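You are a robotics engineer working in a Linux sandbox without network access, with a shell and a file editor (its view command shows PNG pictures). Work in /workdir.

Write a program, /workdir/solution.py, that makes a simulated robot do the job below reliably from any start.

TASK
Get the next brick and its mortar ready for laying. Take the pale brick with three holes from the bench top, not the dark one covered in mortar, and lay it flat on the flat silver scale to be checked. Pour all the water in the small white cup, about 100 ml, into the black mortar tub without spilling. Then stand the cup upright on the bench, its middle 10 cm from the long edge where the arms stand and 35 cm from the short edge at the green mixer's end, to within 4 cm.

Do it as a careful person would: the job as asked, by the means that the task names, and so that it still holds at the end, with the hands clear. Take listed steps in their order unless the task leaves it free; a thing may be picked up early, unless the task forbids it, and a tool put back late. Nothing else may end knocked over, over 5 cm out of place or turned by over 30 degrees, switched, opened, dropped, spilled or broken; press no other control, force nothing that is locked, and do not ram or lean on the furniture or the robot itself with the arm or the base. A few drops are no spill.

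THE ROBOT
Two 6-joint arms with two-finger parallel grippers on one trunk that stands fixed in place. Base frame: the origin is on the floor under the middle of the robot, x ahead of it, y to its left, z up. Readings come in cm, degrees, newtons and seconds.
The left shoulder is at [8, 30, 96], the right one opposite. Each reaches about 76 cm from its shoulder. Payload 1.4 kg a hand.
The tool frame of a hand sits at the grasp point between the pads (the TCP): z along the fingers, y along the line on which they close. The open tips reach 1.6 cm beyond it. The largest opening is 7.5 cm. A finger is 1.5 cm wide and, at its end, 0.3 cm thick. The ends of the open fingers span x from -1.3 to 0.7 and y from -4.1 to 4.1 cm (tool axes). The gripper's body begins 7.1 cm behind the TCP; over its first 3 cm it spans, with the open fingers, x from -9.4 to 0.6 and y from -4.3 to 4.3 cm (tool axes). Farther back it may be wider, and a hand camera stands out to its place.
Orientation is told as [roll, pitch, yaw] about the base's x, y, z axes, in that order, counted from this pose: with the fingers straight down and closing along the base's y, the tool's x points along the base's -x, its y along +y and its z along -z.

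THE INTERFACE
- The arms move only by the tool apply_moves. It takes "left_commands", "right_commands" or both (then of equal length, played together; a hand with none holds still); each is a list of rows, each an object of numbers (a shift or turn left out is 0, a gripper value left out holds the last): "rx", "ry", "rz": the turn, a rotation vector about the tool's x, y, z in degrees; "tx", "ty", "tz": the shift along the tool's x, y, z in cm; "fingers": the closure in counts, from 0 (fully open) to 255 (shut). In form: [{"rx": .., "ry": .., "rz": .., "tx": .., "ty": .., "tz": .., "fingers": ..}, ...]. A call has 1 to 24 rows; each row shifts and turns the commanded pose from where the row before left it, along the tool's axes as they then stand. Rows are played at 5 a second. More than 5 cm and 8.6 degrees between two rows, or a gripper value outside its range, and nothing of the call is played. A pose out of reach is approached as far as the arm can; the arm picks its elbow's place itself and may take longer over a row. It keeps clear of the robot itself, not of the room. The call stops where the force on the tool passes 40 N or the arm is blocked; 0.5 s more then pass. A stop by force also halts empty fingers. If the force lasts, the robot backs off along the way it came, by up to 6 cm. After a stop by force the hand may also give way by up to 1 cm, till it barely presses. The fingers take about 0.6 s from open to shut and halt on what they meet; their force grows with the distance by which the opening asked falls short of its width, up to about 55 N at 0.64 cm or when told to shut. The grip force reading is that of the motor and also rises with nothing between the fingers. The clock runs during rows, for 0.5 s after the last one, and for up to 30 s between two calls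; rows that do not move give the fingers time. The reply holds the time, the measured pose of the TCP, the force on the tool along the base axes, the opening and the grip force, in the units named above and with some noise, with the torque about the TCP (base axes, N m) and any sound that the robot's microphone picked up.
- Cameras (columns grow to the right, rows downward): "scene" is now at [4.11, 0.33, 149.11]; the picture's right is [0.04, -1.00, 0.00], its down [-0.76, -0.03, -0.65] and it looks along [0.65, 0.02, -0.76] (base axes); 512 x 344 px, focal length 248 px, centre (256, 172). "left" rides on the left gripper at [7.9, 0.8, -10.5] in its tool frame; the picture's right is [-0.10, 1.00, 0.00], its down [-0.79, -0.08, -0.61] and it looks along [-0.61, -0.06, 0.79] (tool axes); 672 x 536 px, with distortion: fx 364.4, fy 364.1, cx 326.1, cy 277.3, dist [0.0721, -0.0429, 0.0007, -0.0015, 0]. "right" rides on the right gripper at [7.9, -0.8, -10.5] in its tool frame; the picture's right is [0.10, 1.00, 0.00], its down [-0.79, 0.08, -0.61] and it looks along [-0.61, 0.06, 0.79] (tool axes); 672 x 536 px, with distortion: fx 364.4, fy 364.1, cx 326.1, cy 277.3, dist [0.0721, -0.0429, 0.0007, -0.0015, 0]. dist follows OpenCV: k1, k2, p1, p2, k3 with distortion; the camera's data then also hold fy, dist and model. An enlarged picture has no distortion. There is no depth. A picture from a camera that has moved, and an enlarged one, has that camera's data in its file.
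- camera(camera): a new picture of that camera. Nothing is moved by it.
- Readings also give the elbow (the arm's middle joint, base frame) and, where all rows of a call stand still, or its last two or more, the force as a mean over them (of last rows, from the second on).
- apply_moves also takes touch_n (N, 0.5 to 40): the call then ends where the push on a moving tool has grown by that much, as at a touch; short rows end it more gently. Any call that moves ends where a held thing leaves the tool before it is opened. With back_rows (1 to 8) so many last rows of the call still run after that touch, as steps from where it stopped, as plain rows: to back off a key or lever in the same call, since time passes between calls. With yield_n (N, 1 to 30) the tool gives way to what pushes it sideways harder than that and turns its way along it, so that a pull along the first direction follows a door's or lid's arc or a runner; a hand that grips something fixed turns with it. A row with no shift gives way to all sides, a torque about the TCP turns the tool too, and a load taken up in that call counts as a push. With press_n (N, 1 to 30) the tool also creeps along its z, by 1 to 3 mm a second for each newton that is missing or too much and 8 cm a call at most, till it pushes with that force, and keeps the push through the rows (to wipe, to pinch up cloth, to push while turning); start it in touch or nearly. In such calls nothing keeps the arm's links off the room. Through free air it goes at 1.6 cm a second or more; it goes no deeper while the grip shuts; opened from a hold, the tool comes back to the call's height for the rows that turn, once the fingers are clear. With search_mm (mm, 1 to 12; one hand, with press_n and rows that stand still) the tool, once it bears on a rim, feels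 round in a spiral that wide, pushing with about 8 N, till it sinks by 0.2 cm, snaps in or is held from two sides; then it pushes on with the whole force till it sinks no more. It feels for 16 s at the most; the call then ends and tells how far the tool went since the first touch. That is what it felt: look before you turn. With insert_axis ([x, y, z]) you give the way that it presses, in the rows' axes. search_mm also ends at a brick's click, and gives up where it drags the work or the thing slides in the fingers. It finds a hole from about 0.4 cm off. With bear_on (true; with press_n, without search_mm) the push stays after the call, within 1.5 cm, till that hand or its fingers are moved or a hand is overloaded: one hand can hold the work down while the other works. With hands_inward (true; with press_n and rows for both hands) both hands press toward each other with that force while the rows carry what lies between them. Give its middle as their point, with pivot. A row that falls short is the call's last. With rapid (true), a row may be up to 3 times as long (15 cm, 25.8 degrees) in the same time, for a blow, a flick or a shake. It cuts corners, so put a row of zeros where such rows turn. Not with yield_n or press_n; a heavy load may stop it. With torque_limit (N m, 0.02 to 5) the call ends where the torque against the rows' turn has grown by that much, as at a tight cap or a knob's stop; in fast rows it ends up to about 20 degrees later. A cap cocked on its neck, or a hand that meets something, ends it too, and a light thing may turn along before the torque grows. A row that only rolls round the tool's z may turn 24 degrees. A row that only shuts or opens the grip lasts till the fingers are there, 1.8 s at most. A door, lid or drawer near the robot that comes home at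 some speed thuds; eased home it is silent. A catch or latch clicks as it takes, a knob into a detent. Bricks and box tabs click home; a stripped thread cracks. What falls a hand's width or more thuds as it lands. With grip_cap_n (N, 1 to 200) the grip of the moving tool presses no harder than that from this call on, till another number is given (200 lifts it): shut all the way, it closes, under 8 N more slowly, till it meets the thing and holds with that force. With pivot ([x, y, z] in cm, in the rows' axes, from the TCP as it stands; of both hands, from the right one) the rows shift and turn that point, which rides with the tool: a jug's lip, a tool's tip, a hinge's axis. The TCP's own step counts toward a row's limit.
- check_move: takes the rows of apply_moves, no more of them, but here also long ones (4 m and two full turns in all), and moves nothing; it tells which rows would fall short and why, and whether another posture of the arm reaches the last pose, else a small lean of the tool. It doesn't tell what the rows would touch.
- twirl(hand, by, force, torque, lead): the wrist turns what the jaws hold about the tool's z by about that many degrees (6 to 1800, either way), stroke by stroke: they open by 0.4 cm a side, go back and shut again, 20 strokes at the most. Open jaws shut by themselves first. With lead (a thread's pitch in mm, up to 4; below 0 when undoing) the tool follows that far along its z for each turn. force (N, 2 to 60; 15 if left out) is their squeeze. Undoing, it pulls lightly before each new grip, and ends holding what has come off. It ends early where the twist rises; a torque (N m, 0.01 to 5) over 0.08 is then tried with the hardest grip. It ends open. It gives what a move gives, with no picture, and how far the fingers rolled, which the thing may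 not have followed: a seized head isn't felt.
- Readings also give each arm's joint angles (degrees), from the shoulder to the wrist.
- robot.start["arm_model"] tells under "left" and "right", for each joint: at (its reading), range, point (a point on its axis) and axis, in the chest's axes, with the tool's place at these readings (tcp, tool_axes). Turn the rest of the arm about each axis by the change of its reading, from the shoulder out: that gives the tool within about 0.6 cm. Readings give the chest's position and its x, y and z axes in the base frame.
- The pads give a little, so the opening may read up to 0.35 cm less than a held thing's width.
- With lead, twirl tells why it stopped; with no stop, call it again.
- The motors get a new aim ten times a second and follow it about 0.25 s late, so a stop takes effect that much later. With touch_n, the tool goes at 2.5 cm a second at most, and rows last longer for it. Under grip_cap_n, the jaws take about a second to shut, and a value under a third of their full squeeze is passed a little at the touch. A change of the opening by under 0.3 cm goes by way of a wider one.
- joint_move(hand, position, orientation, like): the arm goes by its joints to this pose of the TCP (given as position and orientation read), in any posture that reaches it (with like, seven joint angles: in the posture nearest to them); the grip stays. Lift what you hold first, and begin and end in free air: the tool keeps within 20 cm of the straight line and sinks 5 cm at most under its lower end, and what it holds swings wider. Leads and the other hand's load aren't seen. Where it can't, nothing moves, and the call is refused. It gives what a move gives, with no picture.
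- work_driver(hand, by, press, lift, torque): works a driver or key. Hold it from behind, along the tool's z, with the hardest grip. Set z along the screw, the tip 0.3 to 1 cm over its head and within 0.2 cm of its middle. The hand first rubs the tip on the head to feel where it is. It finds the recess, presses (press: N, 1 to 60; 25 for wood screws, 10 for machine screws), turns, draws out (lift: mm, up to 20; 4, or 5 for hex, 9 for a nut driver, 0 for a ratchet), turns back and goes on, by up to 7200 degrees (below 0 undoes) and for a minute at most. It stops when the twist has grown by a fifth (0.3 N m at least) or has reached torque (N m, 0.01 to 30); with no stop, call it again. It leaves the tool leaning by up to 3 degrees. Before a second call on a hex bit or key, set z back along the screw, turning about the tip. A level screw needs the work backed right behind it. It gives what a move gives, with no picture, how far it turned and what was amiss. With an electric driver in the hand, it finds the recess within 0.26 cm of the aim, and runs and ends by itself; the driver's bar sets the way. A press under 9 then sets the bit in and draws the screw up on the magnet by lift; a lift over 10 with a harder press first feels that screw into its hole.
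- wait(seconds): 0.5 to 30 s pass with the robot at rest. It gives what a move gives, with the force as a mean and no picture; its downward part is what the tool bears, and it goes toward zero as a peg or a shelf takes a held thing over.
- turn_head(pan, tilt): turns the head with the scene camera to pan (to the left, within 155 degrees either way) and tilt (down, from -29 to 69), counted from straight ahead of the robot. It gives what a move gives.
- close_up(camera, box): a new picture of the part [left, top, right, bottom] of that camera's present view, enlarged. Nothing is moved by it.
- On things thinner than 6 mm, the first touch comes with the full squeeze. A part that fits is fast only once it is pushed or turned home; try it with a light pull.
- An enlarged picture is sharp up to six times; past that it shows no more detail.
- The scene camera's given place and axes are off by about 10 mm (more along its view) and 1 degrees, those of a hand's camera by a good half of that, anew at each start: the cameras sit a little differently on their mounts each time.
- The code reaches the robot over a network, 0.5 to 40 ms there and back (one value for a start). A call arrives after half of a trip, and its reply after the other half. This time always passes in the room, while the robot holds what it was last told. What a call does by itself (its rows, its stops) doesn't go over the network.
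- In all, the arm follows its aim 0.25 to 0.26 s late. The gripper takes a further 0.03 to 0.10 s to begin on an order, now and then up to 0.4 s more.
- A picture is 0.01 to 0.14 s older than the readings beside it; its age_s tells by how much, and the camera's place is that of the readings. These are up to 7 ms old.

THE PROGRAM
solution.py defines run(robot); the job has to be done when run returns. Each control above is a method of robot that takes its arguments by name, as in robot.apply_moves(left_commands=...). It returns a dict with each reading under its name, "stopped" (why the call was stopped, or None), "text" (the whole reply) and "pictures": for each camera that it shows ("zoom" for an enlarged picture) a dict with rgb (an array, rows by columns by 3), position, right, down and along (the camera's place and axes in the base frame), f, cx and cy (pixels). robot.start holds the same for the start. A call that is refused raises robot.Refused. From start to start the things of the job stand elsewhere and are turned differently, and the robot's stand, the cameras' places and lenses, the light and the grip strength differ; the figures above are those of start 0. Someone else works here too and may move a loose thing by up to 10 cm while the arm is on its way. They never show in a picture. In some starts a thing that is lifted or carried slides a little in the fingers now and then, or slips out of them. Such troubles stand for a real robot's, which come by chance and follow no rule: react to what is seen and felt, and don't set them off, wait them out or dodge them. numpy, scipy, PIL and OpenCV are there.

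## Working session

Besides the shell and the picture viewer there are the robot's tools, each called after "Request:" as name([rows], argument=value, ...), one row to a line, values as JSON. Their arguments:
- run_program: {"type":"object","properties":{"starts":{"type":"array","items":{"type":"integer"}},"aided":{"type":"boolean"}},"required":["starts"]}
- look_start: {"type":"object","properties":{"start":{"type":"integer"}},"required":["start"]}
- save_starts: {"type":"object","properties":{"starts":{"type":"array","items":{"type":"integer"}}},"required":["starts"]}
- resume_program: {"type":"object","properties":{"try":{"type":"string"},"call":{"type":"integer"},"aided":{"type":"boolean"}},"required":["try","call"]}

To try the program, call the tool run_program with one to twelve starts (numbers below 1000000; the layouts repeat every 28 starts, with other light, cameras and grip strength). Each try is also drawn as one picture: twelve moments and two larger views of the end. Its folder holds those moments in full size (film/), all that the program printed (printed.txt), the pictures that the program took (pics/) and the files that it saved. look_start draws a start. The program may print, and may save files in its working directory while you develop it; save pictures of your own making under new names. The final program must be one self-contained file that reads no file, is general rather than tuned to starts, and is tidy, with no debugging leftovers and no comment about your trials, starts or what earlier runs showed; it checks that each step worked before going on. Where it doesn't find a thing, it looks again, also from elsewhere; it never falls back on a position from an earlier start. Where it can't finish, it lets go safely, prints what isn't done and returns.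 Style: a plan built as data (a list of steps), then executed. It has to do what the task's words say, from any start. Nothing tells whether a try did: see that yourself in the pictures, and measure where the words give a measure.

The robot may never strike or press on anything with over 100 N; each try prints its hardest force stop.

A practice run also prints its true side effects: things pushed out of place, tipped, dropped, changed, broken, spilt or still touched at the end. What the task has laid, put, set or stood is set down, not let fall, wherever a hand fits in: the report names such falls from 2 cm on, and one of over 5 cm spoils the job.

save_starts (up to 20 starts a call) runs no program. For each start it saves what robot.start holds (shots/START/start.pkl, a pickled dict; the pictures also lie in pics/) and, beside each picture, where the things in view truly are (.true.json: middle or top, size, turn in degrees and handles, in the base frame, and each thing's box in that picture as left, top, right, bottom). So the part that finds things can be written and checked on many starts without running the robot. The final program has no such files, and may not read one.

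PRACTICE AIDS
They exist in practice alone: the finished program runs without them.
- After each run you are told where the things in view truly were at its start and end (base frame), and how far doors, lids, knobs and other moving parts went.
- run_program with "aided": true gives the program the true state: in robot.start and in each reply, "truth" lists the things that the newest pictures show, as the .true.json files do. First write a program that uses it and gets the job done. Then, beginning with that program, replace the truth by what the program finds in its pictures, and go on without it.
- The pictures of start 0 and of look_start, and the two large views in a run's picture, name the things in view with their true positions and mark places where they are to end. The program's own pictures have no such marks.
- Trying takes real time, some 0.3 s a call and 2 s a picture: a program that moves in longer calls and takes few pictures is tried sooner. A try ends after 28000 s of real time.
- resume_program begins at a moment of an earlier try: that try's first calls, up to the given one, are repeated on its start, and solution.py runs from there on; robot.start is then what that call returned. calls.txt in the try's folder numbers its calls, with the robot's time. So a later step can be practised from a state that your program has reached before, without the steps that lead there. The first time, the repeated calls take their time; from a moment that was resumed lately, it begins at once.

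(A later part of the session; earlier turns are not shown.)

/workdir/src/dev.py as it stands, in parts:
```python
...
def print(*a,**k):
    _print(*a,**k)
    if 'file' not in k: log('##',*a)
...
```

View /tmp/m1.png

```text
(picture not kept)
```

View /tmp/m2.png

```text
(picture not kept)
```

```bash
cd /workdir && cat src/a_core.py src/b_arm.py src/d_plan.py
```

```text
"""Lay the pale brick on the scale, pour the cup into the mortar tub, stand the cup at its place.

Lengths are in cm and angles in degrees. A pose is a 4x4 matrix in the base frame; the pose of
a thing has its origin in the middle of its underside.
"""
from collections import namedtuple
from contextlib import suppress
from itertools import product

import cv2
import numpy as np
from scipy.optimize import least_squares
from scipy.spatial.transform import Rotation

# ---------------------------------------------------------------------------------- geometry

X, Y, Z = np.eye(3)
FINGERS_DOWN = np.diag([-1.0, 1.0, -1.0])


def turn(vector):
    """Rotation matrix of a rotation vector."""
    return cv2.Rodrigues(np.radians(np.asarray(vector, float)))[0]


def turn_vector(matrix):
    return Rotation.from_matrix(matrix[:3, :3]).as_rotvec(degrees=True)


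def pose(position=(0, 0, 0), axes=np.eye(3)):
    result = np.eye(4)
    result[:3, :3], result[:3, 3] = axes, position
    return result


def level_pose(position, yaw=0.0):
    return pose(position, turn(Z * yaw))


def hand_pose(position, yaw, lean):
    """Fingers down, then leant by `lean` toward the heading `yaw`."""
    return pose(position, turn(Z * yaw) @ turn(Y * -lean) @ FINGERS_DOWN)


def inverse(frame):
    return pose(-frame[:3, :3].T @ frame[:3, 3], frame[:3, :3].T)


def place(frame, points=(0, 0, 0)):
    """Where points given in `frame` lie."""
    return np.asarray(points, float) @ frame[:3, :3].T + frame[:3, 3]


def shifted(frame, by):
    return pose(by) @ frame


def between(a, b, share):
    return pose(place(a) + share * (place(b) - place(a)),
                a[:3, :3] @ turn(share * turn_vector(inverse(a) @ b)))


def length(vectors):
    return np.linalg.norm(vectors, axis=-1)


def heading(vector):
    return np.degrees(np.arctan2(vector[1], vector[0]))


def tilt_of(frame):
    return np.degrees(np.arccos(np.clip(frame[2, 2], -1, 1)))


def grid(*axes):
    return np.stack(np.meshgrid(*axes, indexing="ij"), -1).reshape(-1, len(axes))


def around(reach, step):
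    return np.arange(-reach, reach + step / 2, step)


class Setback(Exception):
    """A step did not work out; it may be tried again."""


# -------------------------------------------------------------------------------------- arms

OPEN, SHUT = 7.5, 0.8
STIFFNESS = np.array([140, 140, 140, 17.5, 17.5, 17.5])  # N cm per degree, shoulder to wrist
Load = namedtuple("Load", "weight centre")          # newtons, at a point of the tool frame
NO_LOAD = Load(0.0, np.zeros(3))
MOST_DROOP = 10.9       # a tool that hangs much farther below its aim counts as blocked


class Arm:
    """Kinematics and motion of one arm.

    A posture is (swing, shoulder, elbow, wrist pitch, wrist tilt, roll), counted alike for both
    arms from the stretched, upright arm. `aim` follows the pose that the motors were told; the
    soft joints leave the tool short of it, the more so under a load. `zero` is how far the true
    posture lies from the one that is read, as the hand's camera has shown it.
    """

    def __init__(self, robot, side):
        self.robot, self.side, self.reply = robot, side, robot.start
        self.outward = 1 if side == "left" else -1
        model = robot.start["arm_model"][side]
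        points, axes = np.array(model["point"]), np.array(model["axis"])
        wrist = points[5] + axes[5] * ((points[6] - points[5]) @ axes[5])
        self.root = np.append(points[0, :2], points[1, 2]) + robot.start["chest position"]
        self.offset = length((points[1] - points[0])[:2])
        self.links = length(np.diff([points[1], points[3], points[4], wrist], axis=0))
        self.wrist = self.reading[:3, :3].T @ (wrist - model["tcp"])
        self.aim, self.load, self.zero = self.reading, NO_LOAD, np.zeros(6)

    @property
    def reading(self):
        angles = self.reply[self.side + "_orientation"]
        axes = Rotation.from_euler("xyz", angles, degrees=True).as_matrix() @ FINGERS_DOWN
        return pose(self.reply[self.side + "_position"], axes)

    @property
    def pose(self):
        return self.chain(self.posture(self.reading) + self.zero)[0]

    @property
    def gap(self):
        return self.reply[self.side + "_finger_gap"]

    def posture(self, tool):
        """The posture for a tool pose; out of reach, the stretched arm that points to it."""
        wrist = place(tool, self.wrist) - self.root
        swing = heading(wrist)
        rest = turn(Z * -swing) @ tool[:3, :3] @ FINGERS_DOWN
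        pitch = np.pi + np.arctan2(rest[0, 2], rest[2, 2])
        tilt, roll = -np.arcsin(np.clip(rest[1, 2], -1, 1)), np.arctan2(rest[1, 0], rest[1, 1])
        upper, fore, last = self.links
        out = length(wrist[:2]) - self.offset - last * np.sin(pitch)
        up = wrist[2] - last * np.cos(pitch)
        elbow = np.arccos(np.clip((out**2 + up**2 - upper**2 - fore**2) / (2 * upper * fore), -1, 1))
        shoulder = np.arctan2(out, up) - np.arctan2(fore * np.sin(elbow), upper + fore * np.cos(elbow))
        return np.append(swing, np.degrees([shoulder, elbow, pitch - shoulder - elbow, tilt, roll]))

    def chain(self, posture):
        """The tool pose of a posture, with a point on each joint's axis and these axes."""
        axes, point = np.eye(3), self.root
        steps = [X * self.offset, *np.outer(self.links, Z), np.zeros(3), np.zeros(3)]
        joints, directions = [], []
        for angle, axis, step in zip(posture, (Z, Y, Y, Y, -X, -Z), steps):
            joints.append(point)
            directions.append(axes @ axis)
            axes = axes @ turn(axis * angle)
            point = point + axes @ step
        return pose(point - axes @ self.wrist, axes), np.array(joints), np.array(directions)

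    def sag(self, posture, load):
        """How far each joint gives under a load."""
        tool, joints, directions = self.chain(posture)
        moments = np.cross(place(tool, load.centre) - joints, -load.weight * Z)
        return np.sum(moments * directions, axis=1) / STIFFNESS

    def braced(self, tool, load):
        """The posture to ask for so that the loaded tool comes to this pose."""
        posture = self.posture(tool)
        return posture - self.sag(posture, load) if load.weight else posture

    def leeway(self, tool, load=NO_LOAD):
        """Degrees left to the nearest joint stop; those of a nearly stretched elbow count less."""
        posture = self.braced(tool, load)
        below = (posture - (-100, -60, 6, -86, -86, -116)) * (1, 1, 0.55, 1, 1, 1)
        return min(below.min(), ((100, 100, 155, 86, 86, 116) - posture).min())

    def droop(self, tool, load):
        """How far the loaded tool hangs below its aim here; infinite if that aim is out of reach."""
        aim = self.chain(self.braced(tool, load))[0]
        return length(place(aim) - place(tool)) if self.leeway(tool, load) > 2 else np.inf

    def align(self, seen, true, yaw_counts):
        """Set `zero` so that a thing seen from the hand has its true pose; returns the correction."""
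        before, read = self.pose, self.posture(self.reading)

        def misfit(zero):
            miss = inverse(true) @ self.chain(read + zero)[0] @ inverse(before) @ seen
            return np.concatenate([place(miss) / 0.12, turn_vector(miss) * (1, 1, yaw_counts) / 0.6, zero / 2])

        self.zero = least_squares(misfit, self.zero, method="lm").x
        return self.pose @ inverse(before)

    def spheres(self, tool, gap=OPEN):
        """Centres and radii of spheres that cover fingers, hand, camera and arm."""
        half = gap / 2
        hand = [(8.8, 0.8 * self.outward, -11.7, 2.3), (3, 0, -12.5, 2), (-4.3, 0, -13, 3.6)]
        for side in (-1, 1):
            hand += [(-0.1, side * (half + 0.2), 0.8, 0.8), (-0.7, side * (half + 0.4), -1.5, 1.4),
                     (-1.8, side * (half + 0.8), -4.6, 2.4), (-2.2, side * 3, -8.7, 3),
                     (-6.4, side * 3, -8.7, 3)]
        hand = np.array(hand)
        joints = self.chain(self.posture(tool))[1]
        limb = np.vstack([np.linspace(joints[1], joints[2], 6), np.linspace(joints[2], joints[3], 7),
                          joints[4]])
        return np.vstack([place(tool, hand[:, :3]), limb]), np.append(hand[:, 3], [4.5] * len(limb))

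    def follow(self, aims, gap=None, **options):
        """Send the aim through these poses, one a row."""
        for first in range(0, len(aims), 24):
            batch, rows = aims[first:first + 24], []
            for before, after in zip([self.aim] + batch, batch):
                step = inverse(before) @ after
                numbers = map(float, [*place(step), *turn_vector(step)])
                rows.append(dict(zip(("tx", "ty", "tz", "rx", "ry", "rz"), numbers)))
                if gap is not None:
                    rows[-1]["fingers"] = round(255 * (1 - gap / OPEN))
            self.reply = self.robot.apply_moves(**{self.side + "_commands": rows}, **options)
            self.aim = batch[-1]
            short = [text for name, text in self.reply.items() if "out of reach" in name]
            if self.reply["stopped"] or short:
                reason = self.reply["stopped"] or short[0]
                self.reply = self.robot.wait(seconds=0.5)
                if self.gap < SHUT or "blocked" in reason:
                    self.load = NO_LOAD
                self.aim = self.chain(self.braced(self.reading, self.load))[0]
                with suppress(self.robot.Refused):
                    self.jump(self.aim)
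                raise Setback(f"the {self.side} arm stopped: {reason}")

    def trace(self, path, speed=12.0, spin=35.0, gap=None, keep_lead=False):
        """Ease the tool along `path`, a function from 0..1 to poses, within these top speeds.

        The aim's present lead over the path's start fades out on the way, unless it is kept.
        """
        def aim(share):
            offset = lead if keep_lead else (1 - share) * lead - share * self.zero
            return self.chain(self.braced(path(share), self.load) + offset)[0]

        lead = self.posture(self.aim) - self.braced(path(0), self.load)
        shares = np.linspace(0, 1, 25)
        probes = [aim(share) for share in shares]
        steps = [inverse(a) @ b for a, b in zip(probes, probes[1:])]
        times = np.cumsum([0] + [max(length(place(step)) / speed, length(turn_vector(step)) / spin, 1e-6)
                                 for step in steps])
        count = int(5 * times[-1]) + 4
        pace = np.minimum(np.minimum(np.arange(count), np.arange(count)[::-1]) + 1, 4)
        moments = np.cumsum(pace) / pace.sum() * times[-1]
        self.follow([aim(share) for share in np.interp(moments, times, shares)], gap)

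    def swing(self, tool, **how):
        """Go to a pose with all joints turning evenly."""
        start, end = self.posture(self.pose), self.posture(tool)
        self.trace(lambda share: self.chain(start + share * (end - start))[0], **how)

    def slide(self, tool, **how):
        """Go to a pose in a straight line."""
        start = self.pose
        self.trace(lambda share: between(start, tool, share), **how)

    def nudge(self, tool, speed=4.0, **how):
        """Move the aim by just what the tool lacks to this pose."""
        self.slide(tool, speed=speed, keep_lead=True, **how)

    def jump(self, aim):
        """Leave the way to the robot. Unlike rows, this also tells the aim anew after a stop."""
        angles = Rotation.from_matrix(aim[:3, :3] @ FINGERS_DOWN).as_euler("xyz", degrees=True)
        joints = self.reply[self.side + "_joint angles"]
        self.reply = self.robot.joint_move(hand=self.side, position=place(aim).tolist(),
                                           orientation=angles.tolist(), like=joints)
        self.aim = self.reading if self.reply["stopped"] else aim

    def fingers(self, gap, rows=4, **options):
        self.follow([self.aim] * rows, gap, **options)

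    def rest_pose(self):
        """Swung out to the side, where it hides nothing from the head."""
        swing = 62 * self.outward
        return hand_pose(self.root + turn(Z * swing) @ (34, 0, 8), swing, 30)


# ------------------------------------------------------------------- choosing grips and ways
# `things` maps "brick", "scale", "cup", "tub" and "corner" to their poses.

CUP_PLACE = np.array([10.0, -35.0, 0.0])    # from the bench's corner
# The cup's tilt, and its lip's distance before the point aimed at and height over the tub's rim.
POUR = np.array([(0, 4.5, 12.6), (35, 3.0, 10.6), (52, 2.5, 8.4), (90, 1.5, 5.3), (112, 1.0, 5.7)])
# The tilts between two looks, before the water runs and while it does.
DRY_STAGES, WET_STAGES = [(0, 26), (26, 43)], [(43, 64), (64, 86), (86, 112)]

# tool: its pose on the thing; way_out: in the tool frame; entry, width, force: of the jaws;
# weight: that the arm bears; lift: how high over the bench the thing is carried;
# slack: how far it may sink in the fingers before it is better gripped anew
Grip = namedtuple("Grip", "name tool way_out entry width force weight lift slack")
# From the side and above, across the cup's upper half.
CUP_GRIP = Grip("cup", hand_pose(Z * 5.7, 0, 60), -Z, OPEN, 6.1, 20, 0.0, 13.3, 2.0)
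# yaw: of the hand on the upright cup; toward: the heading to tip it to; aside: of the tub's middle
Pour = namedtuple("Pour", "yaw toward aside")


def brick_grip(quarter, side, lean):
    """One finger in the middle hole, the other in the next hole or on the long face."""
    on_web = quarter % 2 == 1
    width = HOLE_PITCH - 2 * HOLE_RADIUS if on_web else BRICK[1] / 2 - HOLE_RADIUS
    spot = ((lean - 41) / 65, side * (HOLE_RADIUS + width / 2), BRICK[2] - 0.5)
    tool = level_pose(Z * 0, 90 * quarter) @ hand_pose(spot, 0, lean)
    return Grip("brick", tool, turn(Y * min(lean, 20)) @ -Z, width + 2.2, width, 200, 16.2, 4.7, 1.0)


def load_of(grip):
    return Load(grip.weight, place(inverse(grip.tool), Z * 2.8))


def backed_off(frame, grip, distance):
    """The tool's pose that far before its grip on a thing."""
    return frame @ grip.tool @ pose(grip.way_out * distance)


def lookout(frame, grip):
    """From here the hand sees the thing, while all of it is higher than what is on the bench."""
    return frame @ hand_pose((-7.5, 0, 14), 0, 42) if grip.name == "cup" else backed_off(frame, grip, 7.5)


def aloft(frame, grip):
    """A thing over this place, level and at the height at which it is carried."""
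    return level_pose((*place(frame)[:2], BENCH_HEIGHT + grip.lift), heading(frame[:, 0]))


def distance_to(points, frame, size, radius=0.0):
    """Signed distance to an upright block with rounded sides that reaches down without end."""
    local = place(inverse(frame), points)
    beyond = abs(local[..., :2]) - np.array(size[:2]) / 2
    aside = length(np.maximum(beyond, 0)) + np.minimum(beyond.max(-1), 0) - radius
    both = np.stack([aside, local[..., 2] - size[2]], -1)
    return length(np.maximum(both, 0)) + np.minimum(both.max(-1), 0)


def beside(points, frame, size):
    """Signed distance to a block as seen from above."""
    return distance_to(points, frame, (*size[:2], 100))


def clearance(things, centres, radii, ignore=()):
    """The least gap between these spheres and what is on the bench.

    The back of the bench, with the jug, and the mixer's corner count as taken.
    """
    corner = things["corner"]
    blocks = {"brick": (things["brick"], BRICK), "scale": (things["scale"], SCALE),
              "cup": (things["cup"], (0, 0, CUP.height), CUP.rim),
              "tub": (things["tub"], (0, 0, TUB.height), TUB.rim),
              "bench": (corner @ pose((50, -100, 0)), (100, 200, 0)),
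              "back": (corner @ pose((80.5, -100, 0)), (100, 200, 9)),
              "jug": (corner @ pose((79.5, -40, 0)), (100, 80, 14.5)),
              "mixer": (corner @ pose((77, -13, 0)), (100, 26, 60))}
    return min((distance_to(centres, *block) - radii).min()
               for name, block in blocks.items() if name not in ignore)


def brick_points(frame):
    """Points round the brick's lower and upper edge."""
    rim = np.vstack([corners(BRICK), *(side[:, 0] for side in rectangle(Z * 0, BRICK, 2.5))])
    return place(frame, np.vstack([rim, rim + Z * BRICK[2]]))


def cup_points(frame):
    return place(frame, np.vstack([ring(radius, around(180, 30)) + Z * height for radius, height in
                                   np.linspace((CUP.foot, 0), (CUP.rim, CUP.height), 5)]))


def lack(have, want):
    return max(0.0, want - have)


def cheapest(options):
    """The second part of the (cost, choice) that costs least, or None."""
    return min(options, key=lambda option: option[0], default=(None, None))[1]


def brick_places(things):
    """Level places on the scale, clear of its button, with their costs, the best first."""
    scale, places = things["scale"], []
    for x, y, yaw in grid(around(3.6, 1.2), around(3.6, 1.2), np.arange(0, 180, 10)):
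        spot = level_pose((x, y, SCALE[2]), yaw)
        to_button = beside(BUTTON, spot, BRICK) - BUTTON_RADIUS
        room = clearance(things, brick_points(scale @ spot), 0, ("brick", "scale", "bench", "back", "jug"))
        if to_button > 1.5 and room > -1:
            overhang = beside(brick_points(spot), pose(), SCALE).max()
            cost = (0.7 * (x * x + y * y) + lack(to_button, 2.5) + 2 * lack(room, 2.5) ** 2
                    + lack(-overhang, 0) + 0.5 * lack(beside(DISPLAY, spot, BRICK), 2))
            places.append((cost, scale @ spot))
    return sorted(places, key=lambda option: option[0])


def brick_way_cost(things, arm, grip, end):
    """What speaks against carrying the brick there; infinite where the arm cannot do it."""
    start, end = aloft(things["brick"], grip), aloft(end, grip)
    path = [between(end, start, share) for share in np.linspace(0, 1, 7)]
    droop = max(arm.droop(frame @ grip.tool, load_of(grip)) for frame in path)
    if droop > MOST_DROOP:
        return np.inf
    rooms = [clearance(things, brick_points(frame), 0, ("brick", "scale", "bench")) for frame in path]
    return (3 * lack(min(rooms), min(2, rooms[0], rooms[-1])) ** 2 + 3 * lack(MOST_DROOP - droop, 1.6) ** 2
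            + lack(min(arm.leeway(frame @ grip.tool, load_of(grip)) for frame in (start, end)), 16) ** 2 / 8
            + length(turn_vector(inverse(start) @ end)) / 60)


def best_brick_place(things, arm, grip, places, bound=np.inf):
    """The cheapest of the places that this grip can bring the brick to, as (cost, pose)."""
    best = (bound, None)
    for cost, spot in places:
        if cost >= best[0]:
            break
        spot = min((spot, spot @ level_pose(Z * 0, 180)),
                   key=lambda frame: abs(arm.posture(frame @ grip.tool)[5]))
        if arm.leeway(backed_off(spot, grip, 3)) > 0:
            cost += brick_way_cost(things, arm, grip, spot) + lack(arm.leeway(backed_off(spot, grip, 6)), 6)
            if cost < best[0]:
                best = (cost, spot)
    return best


def brick_grips(things, arms, **changes):
    """The grips within reach as (cost, arm, grip), the best first."""
    brick, options = things["brick"], []
    for arm, quarter, side, lean in product(arms, range(4), (1, -1), range(10, 55, 2)):
        grip = brick_grip(quarter, side, lean)._replace(**changes)
        if min(arm.leeway(brick @ grip.tool), arm.leeway(lookout(brick, grip))) < 7:
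            continue
        raised = aloft(brick, grip) @ grip.tool
        room = clearance(things, *arm.spheres(brick @ grip.tool, grip.entry), ("brick",))
        if room > 0.5 and arm.droop(raised, load_of(grip)) < MOST_DROOP:
            cost = ((lean - 20) / 8) ** 2 + lack(arm.leeway(raised, load_of(grip)), 20) / 4
            options.append((cost + lack(room, 2) + (quarter % 2 == 0), arm, grip))
    return sorted(options, key=lambda option: option[0])


def plan_brick(things, arms, places):
    """The best (arm, grip, place) to bring the brick to one of these places in one go, or None."""
    bound, best = np.inf, None
    for cost, arm, grip in brick_grips(things, arms):
        more, spot = best_brick_place(things, arm, grip, places, bound - cost)
        if spot is not None:
            bound, best = cost + more, (arm, grip, spot)
    return best


def plan_drag(things, arms):
    """The best (arm, grip, place) to draw a brick nearer that lies too far out to be lifted, or None."""
    brick, options = things["brick"], []

    def room(frame):
        points = brick_points(frame)
        return min(clearance(things, points, 0, ("brick", "bench")),
                   place(inverse(things["corner"]), points)[:, 0].min())

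    for cost, arm, grip in brick_grips(things, arms, weight=10.0, lift=0.0)[:8]:
        for distance, swerve in product(range(4, 15, 2), around(60, 15)):
            spot = shifted(brick, ring(distance, heading(arm.root - place(brick)) + swerve))
            least = min(room(between(brick, spot, share)) for share in (0.25, 0.5, 0.75, 1))
            if least > min(2, room(brick) - 0.2) and arm.leeway(backed_off(spot, grip, 6)) > 8:
                options.append((cost + abs(length((place(spot) - arm.root)[:2]) - 42), (arm, grip, spot)))
    return cheapest(options)


def cup_side(things, arm, grip, point):
    """The cup's pose at a point, turned to the side from which this hand best holds it, or None."""
    options = []
    for swerve in around(60, 10):
        frame = level_pose(point, heading(point - arm.root) + swerve)
        tools = [frame @ grip.tool, backed_off(frame, grip, 6.5), lookout(frame, grip),
                 aloft(frame, grip) @ grip.tool]
        leeway = min(map(arm.leeway, tools))
        if leeway > 8:
            room = min(clearance(things, *arm.spheres(tool), ("cup",)) for tool in tools)
            if room > 0.3:
                options.append((lack(leeway, 25) / 8 + lack(room, 2.5) ** 2 + abs(swerve) / 60, frame))
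    return cheapest(options)


def cup_room(things, point):
    return clearance(things, cup_points(pose(point)), 0, ("cup", "bench"))


def plan_stand(things, arm, grip):
    """The cup's pose at its place, or just beside it where the hand has no room; or None."""
    goal, compass = place(things["corner"], CUP_PLACE), np.arange(0, 360, 30)
    points = goal + np.vstack([Z * 0, ring(1.5, compass), ring(2.7, compass)])
    for point in sorted(points, key=lambda at: 6 * lack(cup_room(things, at), 2) ** 2 + length(at - goal) ** 2):
        frame = cup_side(things, arm, grip, point)
        if frame is not None and cup_room(things, point) > 0.5:
            return frame
    return None


def plan_handover(things, arm, grip, taker):
    """Where this hand can stand the cup for the taker to get a new grip on it, or None."""
    points = place(things["corner"], grid((7, 10, 13), np.arange(-90, -10, 4), [0]))
    middle = (arm.root + taker.root) / 2
    for point in sorted(points, key=lambda at: 5 * lack(cup_room(things, at), 5) + abs(at - middle)[1]):
        if cup_room(things, point) > 1.5 and cup_side(things, taker, CUP_GRIP, point) is not None:
            frame = cup_side(things, arm, grip, point)
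            if frame is not None:
                return frame
    return None


def pouring_pose(tub, pour, tilt):
    """The cup at this tilt, with its lip over the tub."""
    distance, height = (np.interp(tilt, POUR[:, 0], column) for column in POUR[:, 1:].T)
    lip = level_pose(place(tub) + pour.aside, pour.toward) @ pose((-distance, 0, TUB.height + height))
    return lip @ pose(axes=turn(Y * tilt)) @ level_pose((-CUP.rim, 0, -CUP.height), pour.yaw - pour.toward)


def plan_pour(things, arm, grip):
    """The best way to pour with this hand, or None. The water leaves ahead of the fingers."""
    tub, options = things["tub"], []
    ahead = heading(place(tub) - arm.root)
    for swerve, across, short in product(around(50, 10), (-75, -65, -55, -45, 45, 55, 65, 75), (0, 1, 2)):
        pour = Pour(ahead + swerve, ahead + swerve + across, ring(-short, ahead))
        cups = [pouring_pose(tub, pour, tilt) for tilt in POUR[:, 0]]
        leeway = min(arm.leeway(cup @ grip.tool) for cup in cups)
        if leeway < 5:
            continue
        room = min(min(clearance(things, *arm.spheres(cup @ grip.tool, grip.width), ("cup",)),
                       clearance(things, cup_points(cup), 0, ("cup", "tub"))) for cup in cups)
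        if room > 1:
            options.append((lack(leeway, 15) / 5 + lack(room, 3) ** 2 + 0.3 * short**2
                            + abs(swerve) / 100 + abs(abs(across) - 55) / 40, pour))
    return cheapest(options)
```

```bash
cd /workdir && cat src/dev.py build.sh lg.sh; cat src/c_view.py; sed -n 150,185p runs/036_start18/calls.txt | tr '\n' ';'
```

```text
# ---- development helpers
import pickle, json, time
np.set_printoptions(precision=2,suppress=True,linewidth=220)
_LOG=open('log.txt','w')
def log(*a): print(*a,file=_LOG,flush=True)
_print=print
def print(*a,**k):
    _print(*a,**k)
    if 'file' not in k: log('##',*a)
def truth(r,name):
    for t in r.get('truth',[]):
        if t['name']==name: return t
def report(s,tag=''):
    P=s.reading;r=s.reply;q=s.posture(P);T,J,D=s.chain(q)
    log(tag,s.side[0],r['t'],'p',place(s.pose),'dq',(q-s.posture(s.aim)).round(1),'F',r[s.side+'_wrist_force'],'gap',s.gap,'lee %.0f'%s.leeway(s.aim),r['stopped'] or '',[ (k,v) for k,v in r.items() if not k.startswith(('left_','right_','chest','head','left joints','right joints')) and k not in('stopped','text','t','truth','pictures')] or '')
_N=dict(brick='chipped brick',scale='kitchen scale',cup='dosing cup',tub='mortar tub')
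def _tr(r,name):
    t=truth(r,_N[name]) if name in _N else None
    return '' if t is None else f"TRUE {name} {t['centre']} yaw {t['yaw']} tilt {t['tilt']} z {t['foot_top_z']}"
def _ps(T): return f"{place(T)} yaw {heading(T[:,0]):.1f} up {np.degrees(T[:2,2]).round(1)}"
def _wrap(cls,name,after,before=None):
    old=getattr(cls,name)
    def new(self,*a,**k):
        if before: before(self,*a,**k)
        try: r=old(self,*a,**k)
        except Setback as e:
            after(self,e,*a,**k);raise
        after(self,r,*a,**k);return r
    setattr(cls,name,new)
_J={}
_wrap(Job,'__init__',lambda s,r,*a:_J.update(job=s))
def _fol(s,r,*a,**k):
    report(s,'   mv');h=_J['job'].hold if 'job' in _J else None
    if isinstance(r,Exception): log('!!',r)
    if h and h.arm is s and h.firm and 'truth' in s.reply: log('        ',_tr(s.reply,h.grip.name),'est',_ps(h.frame))
_wrap(Arm,'follow',_fol)
_wrap(View,'find',lambda s,r,shape,*a,**k:log('  find','H' if s.size[0]<600 else 'h',shape.__name__[:-8],'%.2f'%r[1],_ps(r[0])) if r[1]>.45 or len(_J['job'].things)>4 else None)
_wrap(Head,'calibrate',lambda s,r,x:log('calib',len(x),r,place(s.mount),turn_vector(s.mount)))
def _it(T): return f"{place(T)} lean {180-tilt_of(T):.1f} roll {np.degrees(T[2,1]):.1f}"
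_wrap(View,'follow_brick',lambda s,r,*a:_J.setdefault('n',[]).append(int(r[1])))
_wrap(Arm,'jump',lambda s,r,*a:report(s,'   jump'))
_wrap(Eyes,'track',lambda s,r,*a:log('  track',_it(inverse(r[1])@_J['job'].hold.arm.pose),_J['job'].hold.arm.zero) if not isinstance(r,Exception) else None)
_wrap(Eyes,'meet',lambda s,r,arm,*a:log('  zero',arm.zero,place(arm.pose)-place(arm.reading)))
def _reg(s,r):
    d=inverse(_J['g'])@s.grip.tool
    log('  SLID' if length(place(d))>.3 or length(turn_vector(d))>3 else '  held',s.grip.name,_it(s.grip.tool),'t',s.arm.reply['t'],'at',place(s.frame),_J.pop('n',''))
_wrap(Hold,'regard',_reg,lambda s:_J.update(g=s.grip.tool))
_wrap(Hold,'take',lambda s,r:None,lambda s:log('== take',s.grip.name,s.arm.side,'w%.1f'%s.grip.width,_it(s.grip.tool),_ps(s.origin)))
_wrap(Hold,'put',lambda *a:None,lambda s,spot:log('== put',_ps(spot)))
_wrap(Hold,'release',lambda *a:None,lambda s:log('== release',s.firm,_ps(s.frame)))
_wrap(Job,'fetch_cup',lambda s,r,p:log('== way',p.__name__,r if not isinstance(r,np.ndarray) else _ps(r)))
_wrap(View,'agreement',lambda s,r,g,o,least=.6:log('  stays %.2f seen %.2f'%(r,s.pick(s.clear,s.drawn(o)[0]).mean())) if least<.5 else None)
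_wrap(Eyes,'glance',lambda s,r,name:log('  glance',name,r,_ps(s.things[name])))
#!/bin/sh
cd /workdir
if [ "$1" = final ]; then cat src/[a-e]_*.py > solution.py; else cat src/[a-e]_*.py src/dev.py $1 > solution.py; fi
python3 -m py_compile solution.py
#!/bin/sh
# lg.sh folder from-pattern count
sed -n "/${2:-== take}/,\$p" /workdir/runs/$1/log.txt | sed 's/  */ /g; s/\[ /[/g; s/ \]/]/g' | cut -c1-${W:-210} | head -${3:-60}
# ------------------------------------------------------------------------- shapes of the things
# An outline is an array of short strokes, each a pair of points in the thing's own frame. It
# holds the edges that can be seen from `eye`, a point in that frame.

BENCH_HEIGHT, BENCH_THICKNESS = 88.0, 3.45
BRICK = np.array([19.2, 9.0, 5.6])
HOLE_RADIUS, HOLE_PITCH = 1.62, 5.3
SCALE = np.array([23.05, 19.8, 1.7])
BUTTON, BUTTON_RADIUS = np.array([-8.75, -6.4, 2.0]), 0.9
DISPLAY, DISPLAY_SIZE = np.array([-8.7, 0.0, 1.8]), (2.35, 6.0)
Cone = namedtuple("Cone", "foot rim height")
CUP, TUB = Cone(2.58, 3.23, 8.6), Cone(6.75, 8.1, 9.5)


def strokes(points):
    """A stroke in the middle of each leg of a line through these points."""
    points = np.asarray(points, float)
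    middles, legs = (points[1:] + points[:-1]) / 2, np.diff(points, axis=0)
    return np.stack([middles, middles + 0.05 * legs / length(legs)[:, None]], 1)


def line(a, b, count):
    return strokes(np.linspace(a, b, count + 1))


def ring(radius, angles):
    angles = np.radians(angles)
    return radius * np.stack([np.cos(angles), np.sin(angles), 0 * angles], -1)


def arc(centre, radius, count, start=0.0, sweep=360.0):
    angles = start + sweep * (np.arange(count) + 0.5) / count
    points = ring(radius, angles) + centre
    return np.stack([points, points + ring(0.05, angles + 90)], 1)


def corners(size, centre=(0, 0, 0)):
    return np.array([(1, 1, 0), (-1, 1, 0), (-1, -1, 0), (1, -1, 0)]) * (size[0] / 2, size[1] / 2, 0) + centre


def rectangle(centre, size, spacing, inset=0.0):
    """The four sides, each short of the corners by `inset`."""
    ends, sides = corners(size, centre), []
    for a, b in zip(ends, np.roll(ends, -1, 0)):
        cut = (b - a) * inset / length(b - a)
        sides.append(line(a + cut, b - cut, max(2, round(length(b - a - 2 * cut) / spacing))))
    return sides


def brick_outline(eye):
    top = Z * BRICK[2]
    parts = [arc(top + X * HOLE_PITCH * hole, HOLE_RADIUS, 24) for hole in (-1, 0, 1)]
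    parts += rectangle(top, BRICK, 1.2, 0.4)
    for side, outward in zip(rectangle(Z * 0, BRICK, 1.5, 0.4), (Y, -X, -Y, X)):
        if (eye - side[0, 0]) @ outward > 0.15 * length(eye):
            parts.append(side)
    return np.vstack(parts)


def scale_outline(eye):
    return np.vstack([*rectangle(Z * SCALE[2], SCALE, 1.2, 2.5), arc(BUTTON, BUTTON_RADIUS, 14),
                      *rectangle(DISPLAY, DISPLAY_SIZE, 1.0, 0.2)])


def cone_outline(cone, eye):
    radius_at_eye = cone.foot + (cone.rim - cone.foot) * eye[2] / cone.height
    half = np.degrees(np.arccos(min(radius_at_eye / length(eye[:2]), 0.95)))
    first = heading(eye) - half
    flanks = [line(ring(cone.foot, angle), ring(cone.rim, angle) + Z * cone.height, 14)
              for angle in (first, first + 2 * half)]
    rim = arc(Z * cone.height, cone.rim, 40, first, 360 if eye[2] > cone.height else 2 * half)
    return np.vstack([rim, arc(Z * 0, cone.foot, 14, first, 2 * half), *flanks])


def cup_outline(eye):
    return cone_outline(CUP, eye)


def tub_outline(eye):
    return cone_outline(TUB, eye)


def corner_outline(eye):
    """The bench's front corner at the mixer's end; the top lies toward +x and -y."""
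    top, below = X * 0.4, X * 0.4 - Z * BENCH_THICKNESS
    return np.vstack([line(top, X * 26, 40), line(top, top - Y * 42, 30),
                      line(below, below - Y * 42, 30), line(top, below, 6)])


def finger_edges(side, gap):
    """The two edges of a finger that the hand's own camera sees, in the tool frame."""
    inner = [(0.47, 0, 1.61), (-0.1, 0, 1.62), (-1.02, 0, 0.87), (-2.0, 0, -0.45),
             (-2.98, 0, -2.02), (-3.82, 0, -3.29)]
    outer = [(0.68, 0.32, 1.4), (0.68, 0.5, 0.38), (0.68, 0.86, -1.25), (0.68, 1.53, -2.83),
             (0.68, 2.07, -4.1), (0.68, 2.42, -5.11)]
    return (np.array([inner, outer]) + Y * gap / 2) * (1, side, 1)


def fingers_outline(eye):
    edges = [*finger_edges(1, OPEN), *finger_edges(-1, OPEN)]
    return np.vstack([line(a, b, 4) for edge in edges for a, b in zip(edge, edge[1:])])


# ---------------------------------------------------------------------------------- pictures

class View:
    """A picture, freed of distortion, with the pose of its camera."""

    def __init__(self, picture):
        self.focal = np.array([picture["f"], picture.get("fy", picture["f"])])
        self.centre = np.array([picture["cx"], picture["cy"]]) - 0.5
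        axes = np.column_stack([picture[name] for name in ("right", "down", "along")])
        self.camera = pose(picture["position"], Rotation.from_matrix(axes).as_matrix())
        rgb = np.ascontiguousarray(picture["rgb"], np.float32)
        if picture.get("dist") is not None:
            matrix = np.vstack([np.column_stack([np.diag(self.focal), self.centre]), Z])
            rgb = cv2.undistort(rgb, matrix, np.asarray(picture["dist"], float))
        self.rgb = cv2.GaussianBlur(rgb, (0, 0), 0.9)
        self.size = np.array(rgb.shape[1::-1])
        self.clear = np.pad(np.ones(self.size[::-1] - 6, np.uint8), 3)
        # Slopes of log brightness and of two colour ratios do not depend on light or colour cast.
        red, green, blue = np.moveaxis(np.log(self.rgb + 25), -1, 0)
        tones = np.dstack([(red + green + blue) / 3, 1.5 * (red - blue), 1.5 * (red - green)])
        self.speckle = cv2.GaussianBlur(tones[..., 0], (0, 0), 1.2) - cv2.GaussianBlur(tones[..., 0], (0, 0), 6)
        self.slopes = [cv2.Sobel(tones, cv2.CV_32F, *order, scale=1 / 8) for order in ((1, 0), (0, 1))]

    def project(self, points):
        seen = place(inverse(self.camera), points)
        return seen[..., :2] / np.maximum(seen[..., 2:], 0.1) * self.focal + self.centre

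    def magnification(self, points):
        """Pixels per cm at these points."""
        return self.focal[0] / np.maximum(place(inverse(self.camera), points)[..., 2], 1)

    def hide(self, centres, radii):
        """Leave out of all matching what these spheres cover."""
        for pixel, radius in zip(self.project(centres), radii * self.magnification(centres)):
            cv2.circle(self.clear, tuple(map(int, pixel)), int(radius), 0, -1)

    def hide_body(self, points):
        """Leave out of all matching what the hull of these points covers."""
        hull = cv2.convexHull(self.project(points).astype(np.int32))
        cv2.fillConvexPoly(self.clear, hull, 0)
        cv2.polylines(self.clear, [hull], True, 0, 7)

    def pick(self, image, pixels):
        column, row = np.moveaxis(np.clip(np.rint(pixels).astype(int), 0, self.size - 1), -1, 0)
        return image[row, column]

    def drawn(self, outline):
        """Pixels and normals of an outline that is given in the base frame."""
        pixels = self.project(outline)
        along = pixels[..., 1, :] - pixels[..., 0, :]
        along /= length(along)[..., None] + 1e-9
        return pixels[..., 0, :], along[..., ::-1] * (1, -1)

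    def grain(self, blur):
        """The direction of the edges around each pixel, as a vector of the doubled angle."""
        sx, sy = self.slopes
        tensor = np.dstack([(sx * sx - sy * sy).sum(2), (2 * sx * sy).sum(2), (sx * sx + sy * sy).sum(2)])
        tensor = cv2.GaussianBlur(tensor, (0, 0), blur)
        return tensor[..., :2] / (tensor[..., 2:] + 0.02**2)

    def agreement(self, grain, outline, least=0.6):
        """How well the picture's edges run along the outline (or each of many), up to 1.

        It counts against an outline if less than the share `least` of it is in sight.
        """
        pixels, normals = self.drawn(outline)
        nx, ny = np.moveaxis(normals, -1, 0)
        found, clear = self.pick(grain, pixels), self.pick(self.clear, pixels)
        votes = (found[..., 0] * (nx * nx - ny * ny) + found[..., 1] * 2 * nx * ny) * clear
        return votes.sum(-1) / np.maximum(clear.sum(-1), least * clear.shape[-1])

    def outline(self, shape, frame):
        return shape(place(inverse(frame) @ self.camera))

    def search(self, shape, guesses, shifts, step, keep=4):
        """The best distinct poses among all the guesses with all the shifts, a grid of this step."""
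        grain = self.grain(max(1.0, 0.4 * step * self.magnification(place(guesses[0]))))
        scores = np.full((len(guesses), len(shifts)), -1.0)
        for row, guess in zip(scores, guesses):
            outline = place(guess, self.outline(shape, guess))
            rough = self.agreement(grain, outline[::4] + shifts[:, None, None])
            likely = np.argsort(-rough)[:60]
            row[likely] = self.agreement(grain, outline + shifts[likely, None, None])
        best = []
        for _ in range(keep):
            guess, shift = np.unravel_index(scores.argmax(), scores.shape)
            best.append(shifted(guesses[guess], shifts[shift]))
            alike = [length(turn_vector(inverse(guesses[guess]) @ other)) < 40 for other in guesses]
            scores[np.ix_(alike, length(shifts - shifts[shift]) < 2.5 * step)] = -1
        return best

    def edges(self, pixels, normals, reach):
        """The clearest edge within `reach` pixels along each normal, and a weight for it."""
        offsets = around(reach, reach / 16)
        spots = (pixels[:, None] + offsets[:, None] * normals[:, None]).astype(np.float32)
        sx, sy = (cv2.remap(slope, spots, None, cv2.INTER_CUBIC) for slope in self.slopes)
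        nx, ny = normals.T[:, :, None, None]
        strength = np.maximum(length(sx * nx + sy * ny) - length(sy * nx - sx * ny), 0)
        strength *= np.exp(-0.5 * (offsets / reach) ** 2)
        peak, top = strength.argmax(1), strength.max(1)
        weights = top / (top + 0.02) * self.pick(self.clear, pixels) * (abs(offsets[peak]) < 0.99 * reach)
        return pixels + offsets[peak, None] * normals, weights

    def fit(self, shape, frame, slack, step):
        """Draw a pose onto the picture's edges; returns it with its agreement.

        `slack` tells how freely it may shift along and turn about its own three axes.
        """
        def moved(values):
            change = values * slack
            return frame @ pose(change[:3], turn(change[3:]))

        values, slack = np.zeros(6), np.array(slack, float)
        for reach in np.geomspace(max(4.0, step * self.magnification(place(frame))), 2.5, 5):
            outline = self.outline(shape, moved(values))
            pixels, normals = self.drawn(place(moved(values), outline))
            targets, weights = self.edges(pixels, normals, reach)

            def misfit(probe):
                gaps = self.project(place(moved(probe), outline[:, 0])) - targets
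                gaps = (gaps * normals).sum(1)
                return np.append(weights * gaps / np.sqrt(1 + (2 * gaps / reach) ** 2), 2 * probe)

            values = least_squares(misfit, values, method="lm", max_nfev=60).x
        result = moved(values)
        return result, self.agreement(self.grain(1.0), place(result, self.outline(shape, result)))

    def find(self, shape, guesses, reach, step, slack):
        """The best pose near one of the guesses, with its agreement.

        The first guess is the likeliest; `reach` counts along its axes.
        """
        shifts = grid(*(around(extent, step) for extent in reach)) @ guesses[0][:3, :3].T
        frames = [guesses[0], *self.search(shape, guesses, shifts, step)]
        return max((self.fit(shape, frame, slack, step) for frame in frames), key=lambda found: found[1])

    def on_brick(self, pixels, brick):
        """The points of the brick, in its frame, that these pixels show; NaN beside it."""
        camera = inverse(brick) @ self.camera
        rays = np.insert((pixels - self.centre) / self.focal, 2, 1, axis=-1) @ camera[:3, :3].T
        low, high = ((BRICK * side - place(camera)) / rays for side in ((-0.5, -0.5, 0), (0.5, 0.5, 1)))
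        enter, leave = np.minimum(low, high).max(-1), np.maximum(low, high).min(-1)
        seen = (0 < enter) & (enter < leave) & (self.pick(self.clear, pixels) > 0)
        return place(camera) + rays * np.where(seen, enter, np.nan)[..., None]

    def matches(self, guess, before, then, half=20, reach=60):
        """Points of the brick and their pixels, by its speckle as the view `before` showed it."""
        square = np.dstack(np.meshgrid(*[around(half, 1)] * 2))
        for centre in grid(*(np.arange(1.5 * half, extent - half, 2 * half) for extent in self.size)):
            points = self.on_brick(centre + square, guess)
            if not np.isfinite(points).all():
                continue
            source = before.project(place(then, points)).astype(np.float32)
            if before.pick(before.clear, source).all():
                patch = cv2.remap(before.speckle, source, None, cv2.INTER_LINEAR)
                window = cv2.getRectSubPix(self.speckle, [2 * (half + reach) + 1] * 2, centre)
                _, score, _, corner = cv2.minMaxLoc(cv2.matchTemplate(window, patch, cv2.TM_CCOEFF_NORMED))
                if score > 0.6:
                    yield [*points[half, half], *(centre + corner - reach)]

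    def follow_brick(self, guess, before, then):
        """The brick's pose, from its pose `then` in the view `before`, and how many patches agree."""
        found = np.array(list(self.matches(guess, before, then)))
        if len(found) < 6:
            return guess, 0

        def moved(values):
            return guess @ pose(values[:3], turn(5 * values[3:]))

        def gaps(values):
            return self.project(place(moved(values), found[:, :3])) - found[:, 3:]

        # Start from the patches that have shifted alike, then take in all that agree with the fit.
        values = np.zeros(6)
        alike = length(gaps(values)[:, None] - gaps(values)) < 15
        agreed = alike[alike.sum(1).argmax()]
        for limit in (12, 7, 4):
            values = least_squares(lambda probe: np.append(gaps(probe)[agreed], probe), values,
                                   loss="soft_l1").x
            agreed = length(gaps(values)) < limit
        return moved(values), agreed.sum()


class Head:
    """The scene camera, with the error of its mount once that is measured."""

    def __init__(self, robot, arms):
        self.robot, self.arms, self.mount = robot, arms, pose()
        self.wide = View(robot.start["pictures"]["scene"])
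        self.angles = None

    def look(self, point, radius, angles=(-10, 50)):
        """An enlarged view of what lies within `radius` of a point, with the head at these angles."""
        if angles != self.angles:
            self.angles = pan, tilt = angles
            self.robot.turn_head(pan=pan, tilt=tilt)
            self.wide.camera[:3, :3] = turn(Z * pan) @ turn(Y * tilt) @ np.column_stack([-Y, -Z, X])
        size = self.wide.size
        half = np.minimum(radius * self.wide.magnification(point) * size / size[1], size / 2)
        middle = np.clip(self.wide.project(point), half, size - half)
        box = [int(edge) for edge in (*(middle - half), *(middle + half))]
        view = View(self.robot.close_up(camera="scene", box=box)["pictures"]["zoom"])
        view.camera = view.camera @ self.mount
        for arm in self.arms:
            view.hide(*arm.spheres(arm.pose, arm.gap))
        return view

    def calibrate(self, sightings):
        """Find the mount with which all views agree on where the things stand on the bench.

        `sightings` lists (view, shape, pose). Returns the error that is left, in pixels.
        """
        frames = {shape: level_pose((*place(frame)[:2], BENCH_HEIGHT), heading(frame[:, 0]))
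                  for _, shape, frame in sightings}
        marks = []
        for view, shape, frame in sightings:
            outline = view.outline(shape, frame)
            pixels, normals = view.drawn(place(frame, outline))
            marks.append((view, shape, outline[:, 0], normals, *view.edges(pixels, normals, 3)))

        def misfit(values):
            mount, gaps = pose(values[:3], turn(values[3:6])), [0.7 * values[:6]]
            moves = dict(zip(frames, values[6:].reshape(-1, 3)))
            for view, shape, points, normals, targets, weights in marks:
                frame = frames[shape] @ level_pose((*moves[shape][:2], 0), moves[shape][2])
                points = place(view.camera @ inverse(view.camera @ mount) @ frame, points)
                gaps.append(weights * ((view.project(points) - targets) * normals).sum(1))
            return np.concatenate(gaps + [0.2 * values[8::3]])

        best = least_squares(misfit, np.zeros(6 + 3 * len(frames)), loss="soft_l1")
        error = np.sqrt(np.mean(best.fun**2))
        if error < 1:
            self.mount = self.mount @ pose(best.x[:3], turn(best.x[3:6]))
        return error


150 219.6 s apply_moves;151 219.6 s camera;152 224.2 s apply_moves;153 224.2 s camera;154 225.1 s close_up;155 226.6 s apply_moves;156 226.6 s camera;157 228.5 s apply_moves;158 228.5 s camera;159 230.8 s apply_moves;160 230.8 s camera;161 233.0 s apply_moves;162 233.1 s camera;163 234.1 s camera;164 236.8 s apply_moves;165 236.8 s camera;166 239.2 s apply_moves;167 239.3 s camera;168 242.0 s apply_moves;169 242.0 s camera;170 245.1 s apply_moves;171 245.2 s camera;172 248.3 s apply_moves;173 248.4 s camera;174 251.3 s apply_moves;175 251.3 s camera;176 254.9 s apply_moves;177 254.9 s camera;178 257.1 s apply_moves;179 258.5 s apply_moves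;180 259.8 s apply_moves;181 261.2 s apply_moves;182 262.6 s apply_moves;183 263.9 s apply_moves;184 265.3 s apply_moves;185 266.8 s apply_moves;
```

```bash
cd /workdir && ./build.sh && echo built
```

```text
built
```

Request:
run_program(starts=[18], aided=true)

```text
start 18: the program ran to its end; ended at 206 s after 133 calls; force stops 0; side effects: none; picture: runs/037_start18/film.png
truly, at the start (base frame, cm): chipped brick middle [55.2, -38.2, 90.8], turned -61.0 degrees; kitchen scale middle [56.0, -15.0, 88.9], turned -90.0 degrees; dosing cup middle [45.7, 9.6, 92.3], turned -81.0 degrees; mortar tub middle [60.0, 5.0, 92.8], turned -90.0 degrees; bench front strip top [50.5, -28.0, 88.0], turned -90.0 degrees; gauging trowel middle [48.0, -80.5, 90.8], turned -90.0 degrees; top tool chest drawer middle [55.2, 11.5, 64.6], slid to 0.0 (shut 0.0, open 37.5)
truly, at the end (base frame, cm): chipped brick middle [56.6, -15.5, 92.6], turned -50.0 degrees; kitchen scale middle [56.0, -15.0, 88.9], turned -90.0 degrees; dosing cup middle [47.6, 19.8, 92.3], turned -66.0 degrees; mortar tub middle [60.0, 5.0, 92.8], turned -90.0 degrees; bench front strip top [50.5, -28.0, 88.0], turned -90.0 degrees; gauging trowel middle [48.0, -80.5, 90.8], turned -90.0 degrees
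truly, parts that move: top tool chest drawer slides from 0 (shut) to 375 (open) mm: 0 at the start, 0 to 0 on the way, 0 at the end; kitchen scale tare button slides from 0 (shut) to 2 (open) mm: -0 at the start, -0 to -0 on the way, -0 at the end; belt direction switch turns from -35 (shut) to 35 (open) degrees: -35 at the start, -35 to -35 on the way, -35 at the end; belt speed switch turns from -35 (shut) to 35 (open) degrees: -35 at the start, -35 to -35 on the way, -35 at the end; emergency stop slides from 0 (shut) to 7 (open) mm: 0 at the start, 0 to 0 on the way, 0 at the end; feed power switch turns from 0 (shut) to 90 (open) degrees: 90 at the start, 90 to 90 on the way, 90 at the end; second tool chest drawer slides from 0 (shut) to 375 (open) mm: 0 at the start, 0 to 0 on the way, 0 at the end; mixer switch turns from -60 (shut) to 60 (open) degrees: -60 at the start, -60 to -60 on the way, -60 at the end
All done.
```

```bash
cd /workdir && cat > solution.py <<'E'
def run(robot):
    r=robot.camera(camera="left")
    print(r.get('t'),[ (k,v) for k,v in robot.start.items() if k.startswith('left_')])
    print([ (k,v) for k,v in r.items() if k.startswith('left_')])
    for t in r.get('truth',[]):
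        if t['name'] in('dosing cup','mortar tub'): print(t)
E
sed -n 140,153p runs/036_start18/calls.txt | tr '\n' ';'; cat runs/036_start18/pics/181_left.json
```

```text
140 206.1 s apply_moves;141 206.1 s camera;142 208.5 s apply_moves;143 208.6 s camera;144 211.6 s apply_moves;145 211.7 s camera;146 214.8 s apply_moves;147 214.8 s camera;148 217.2 s apply_moves;149 217.3 s camera;150 219.6 s apply_moves;151 219.6 s camera;152 224.2 s apply_moves;153 224.2 s camera;{"position": [50.14, 20.08, 106.75], "right": [0.6174, 0.6691, 0.4136], "down": [0.0177, -0.5376, 0.843], "along": [0.7865, -0.5132, -0.3437], "f": 364.4, "cx": 326.1, "cy": 277.3, "fy": 364.1, "dist": [0.0721, -0.0429, 0.0007, -0.0015, 0], "model": "radial", "age_s": 0.105}
```

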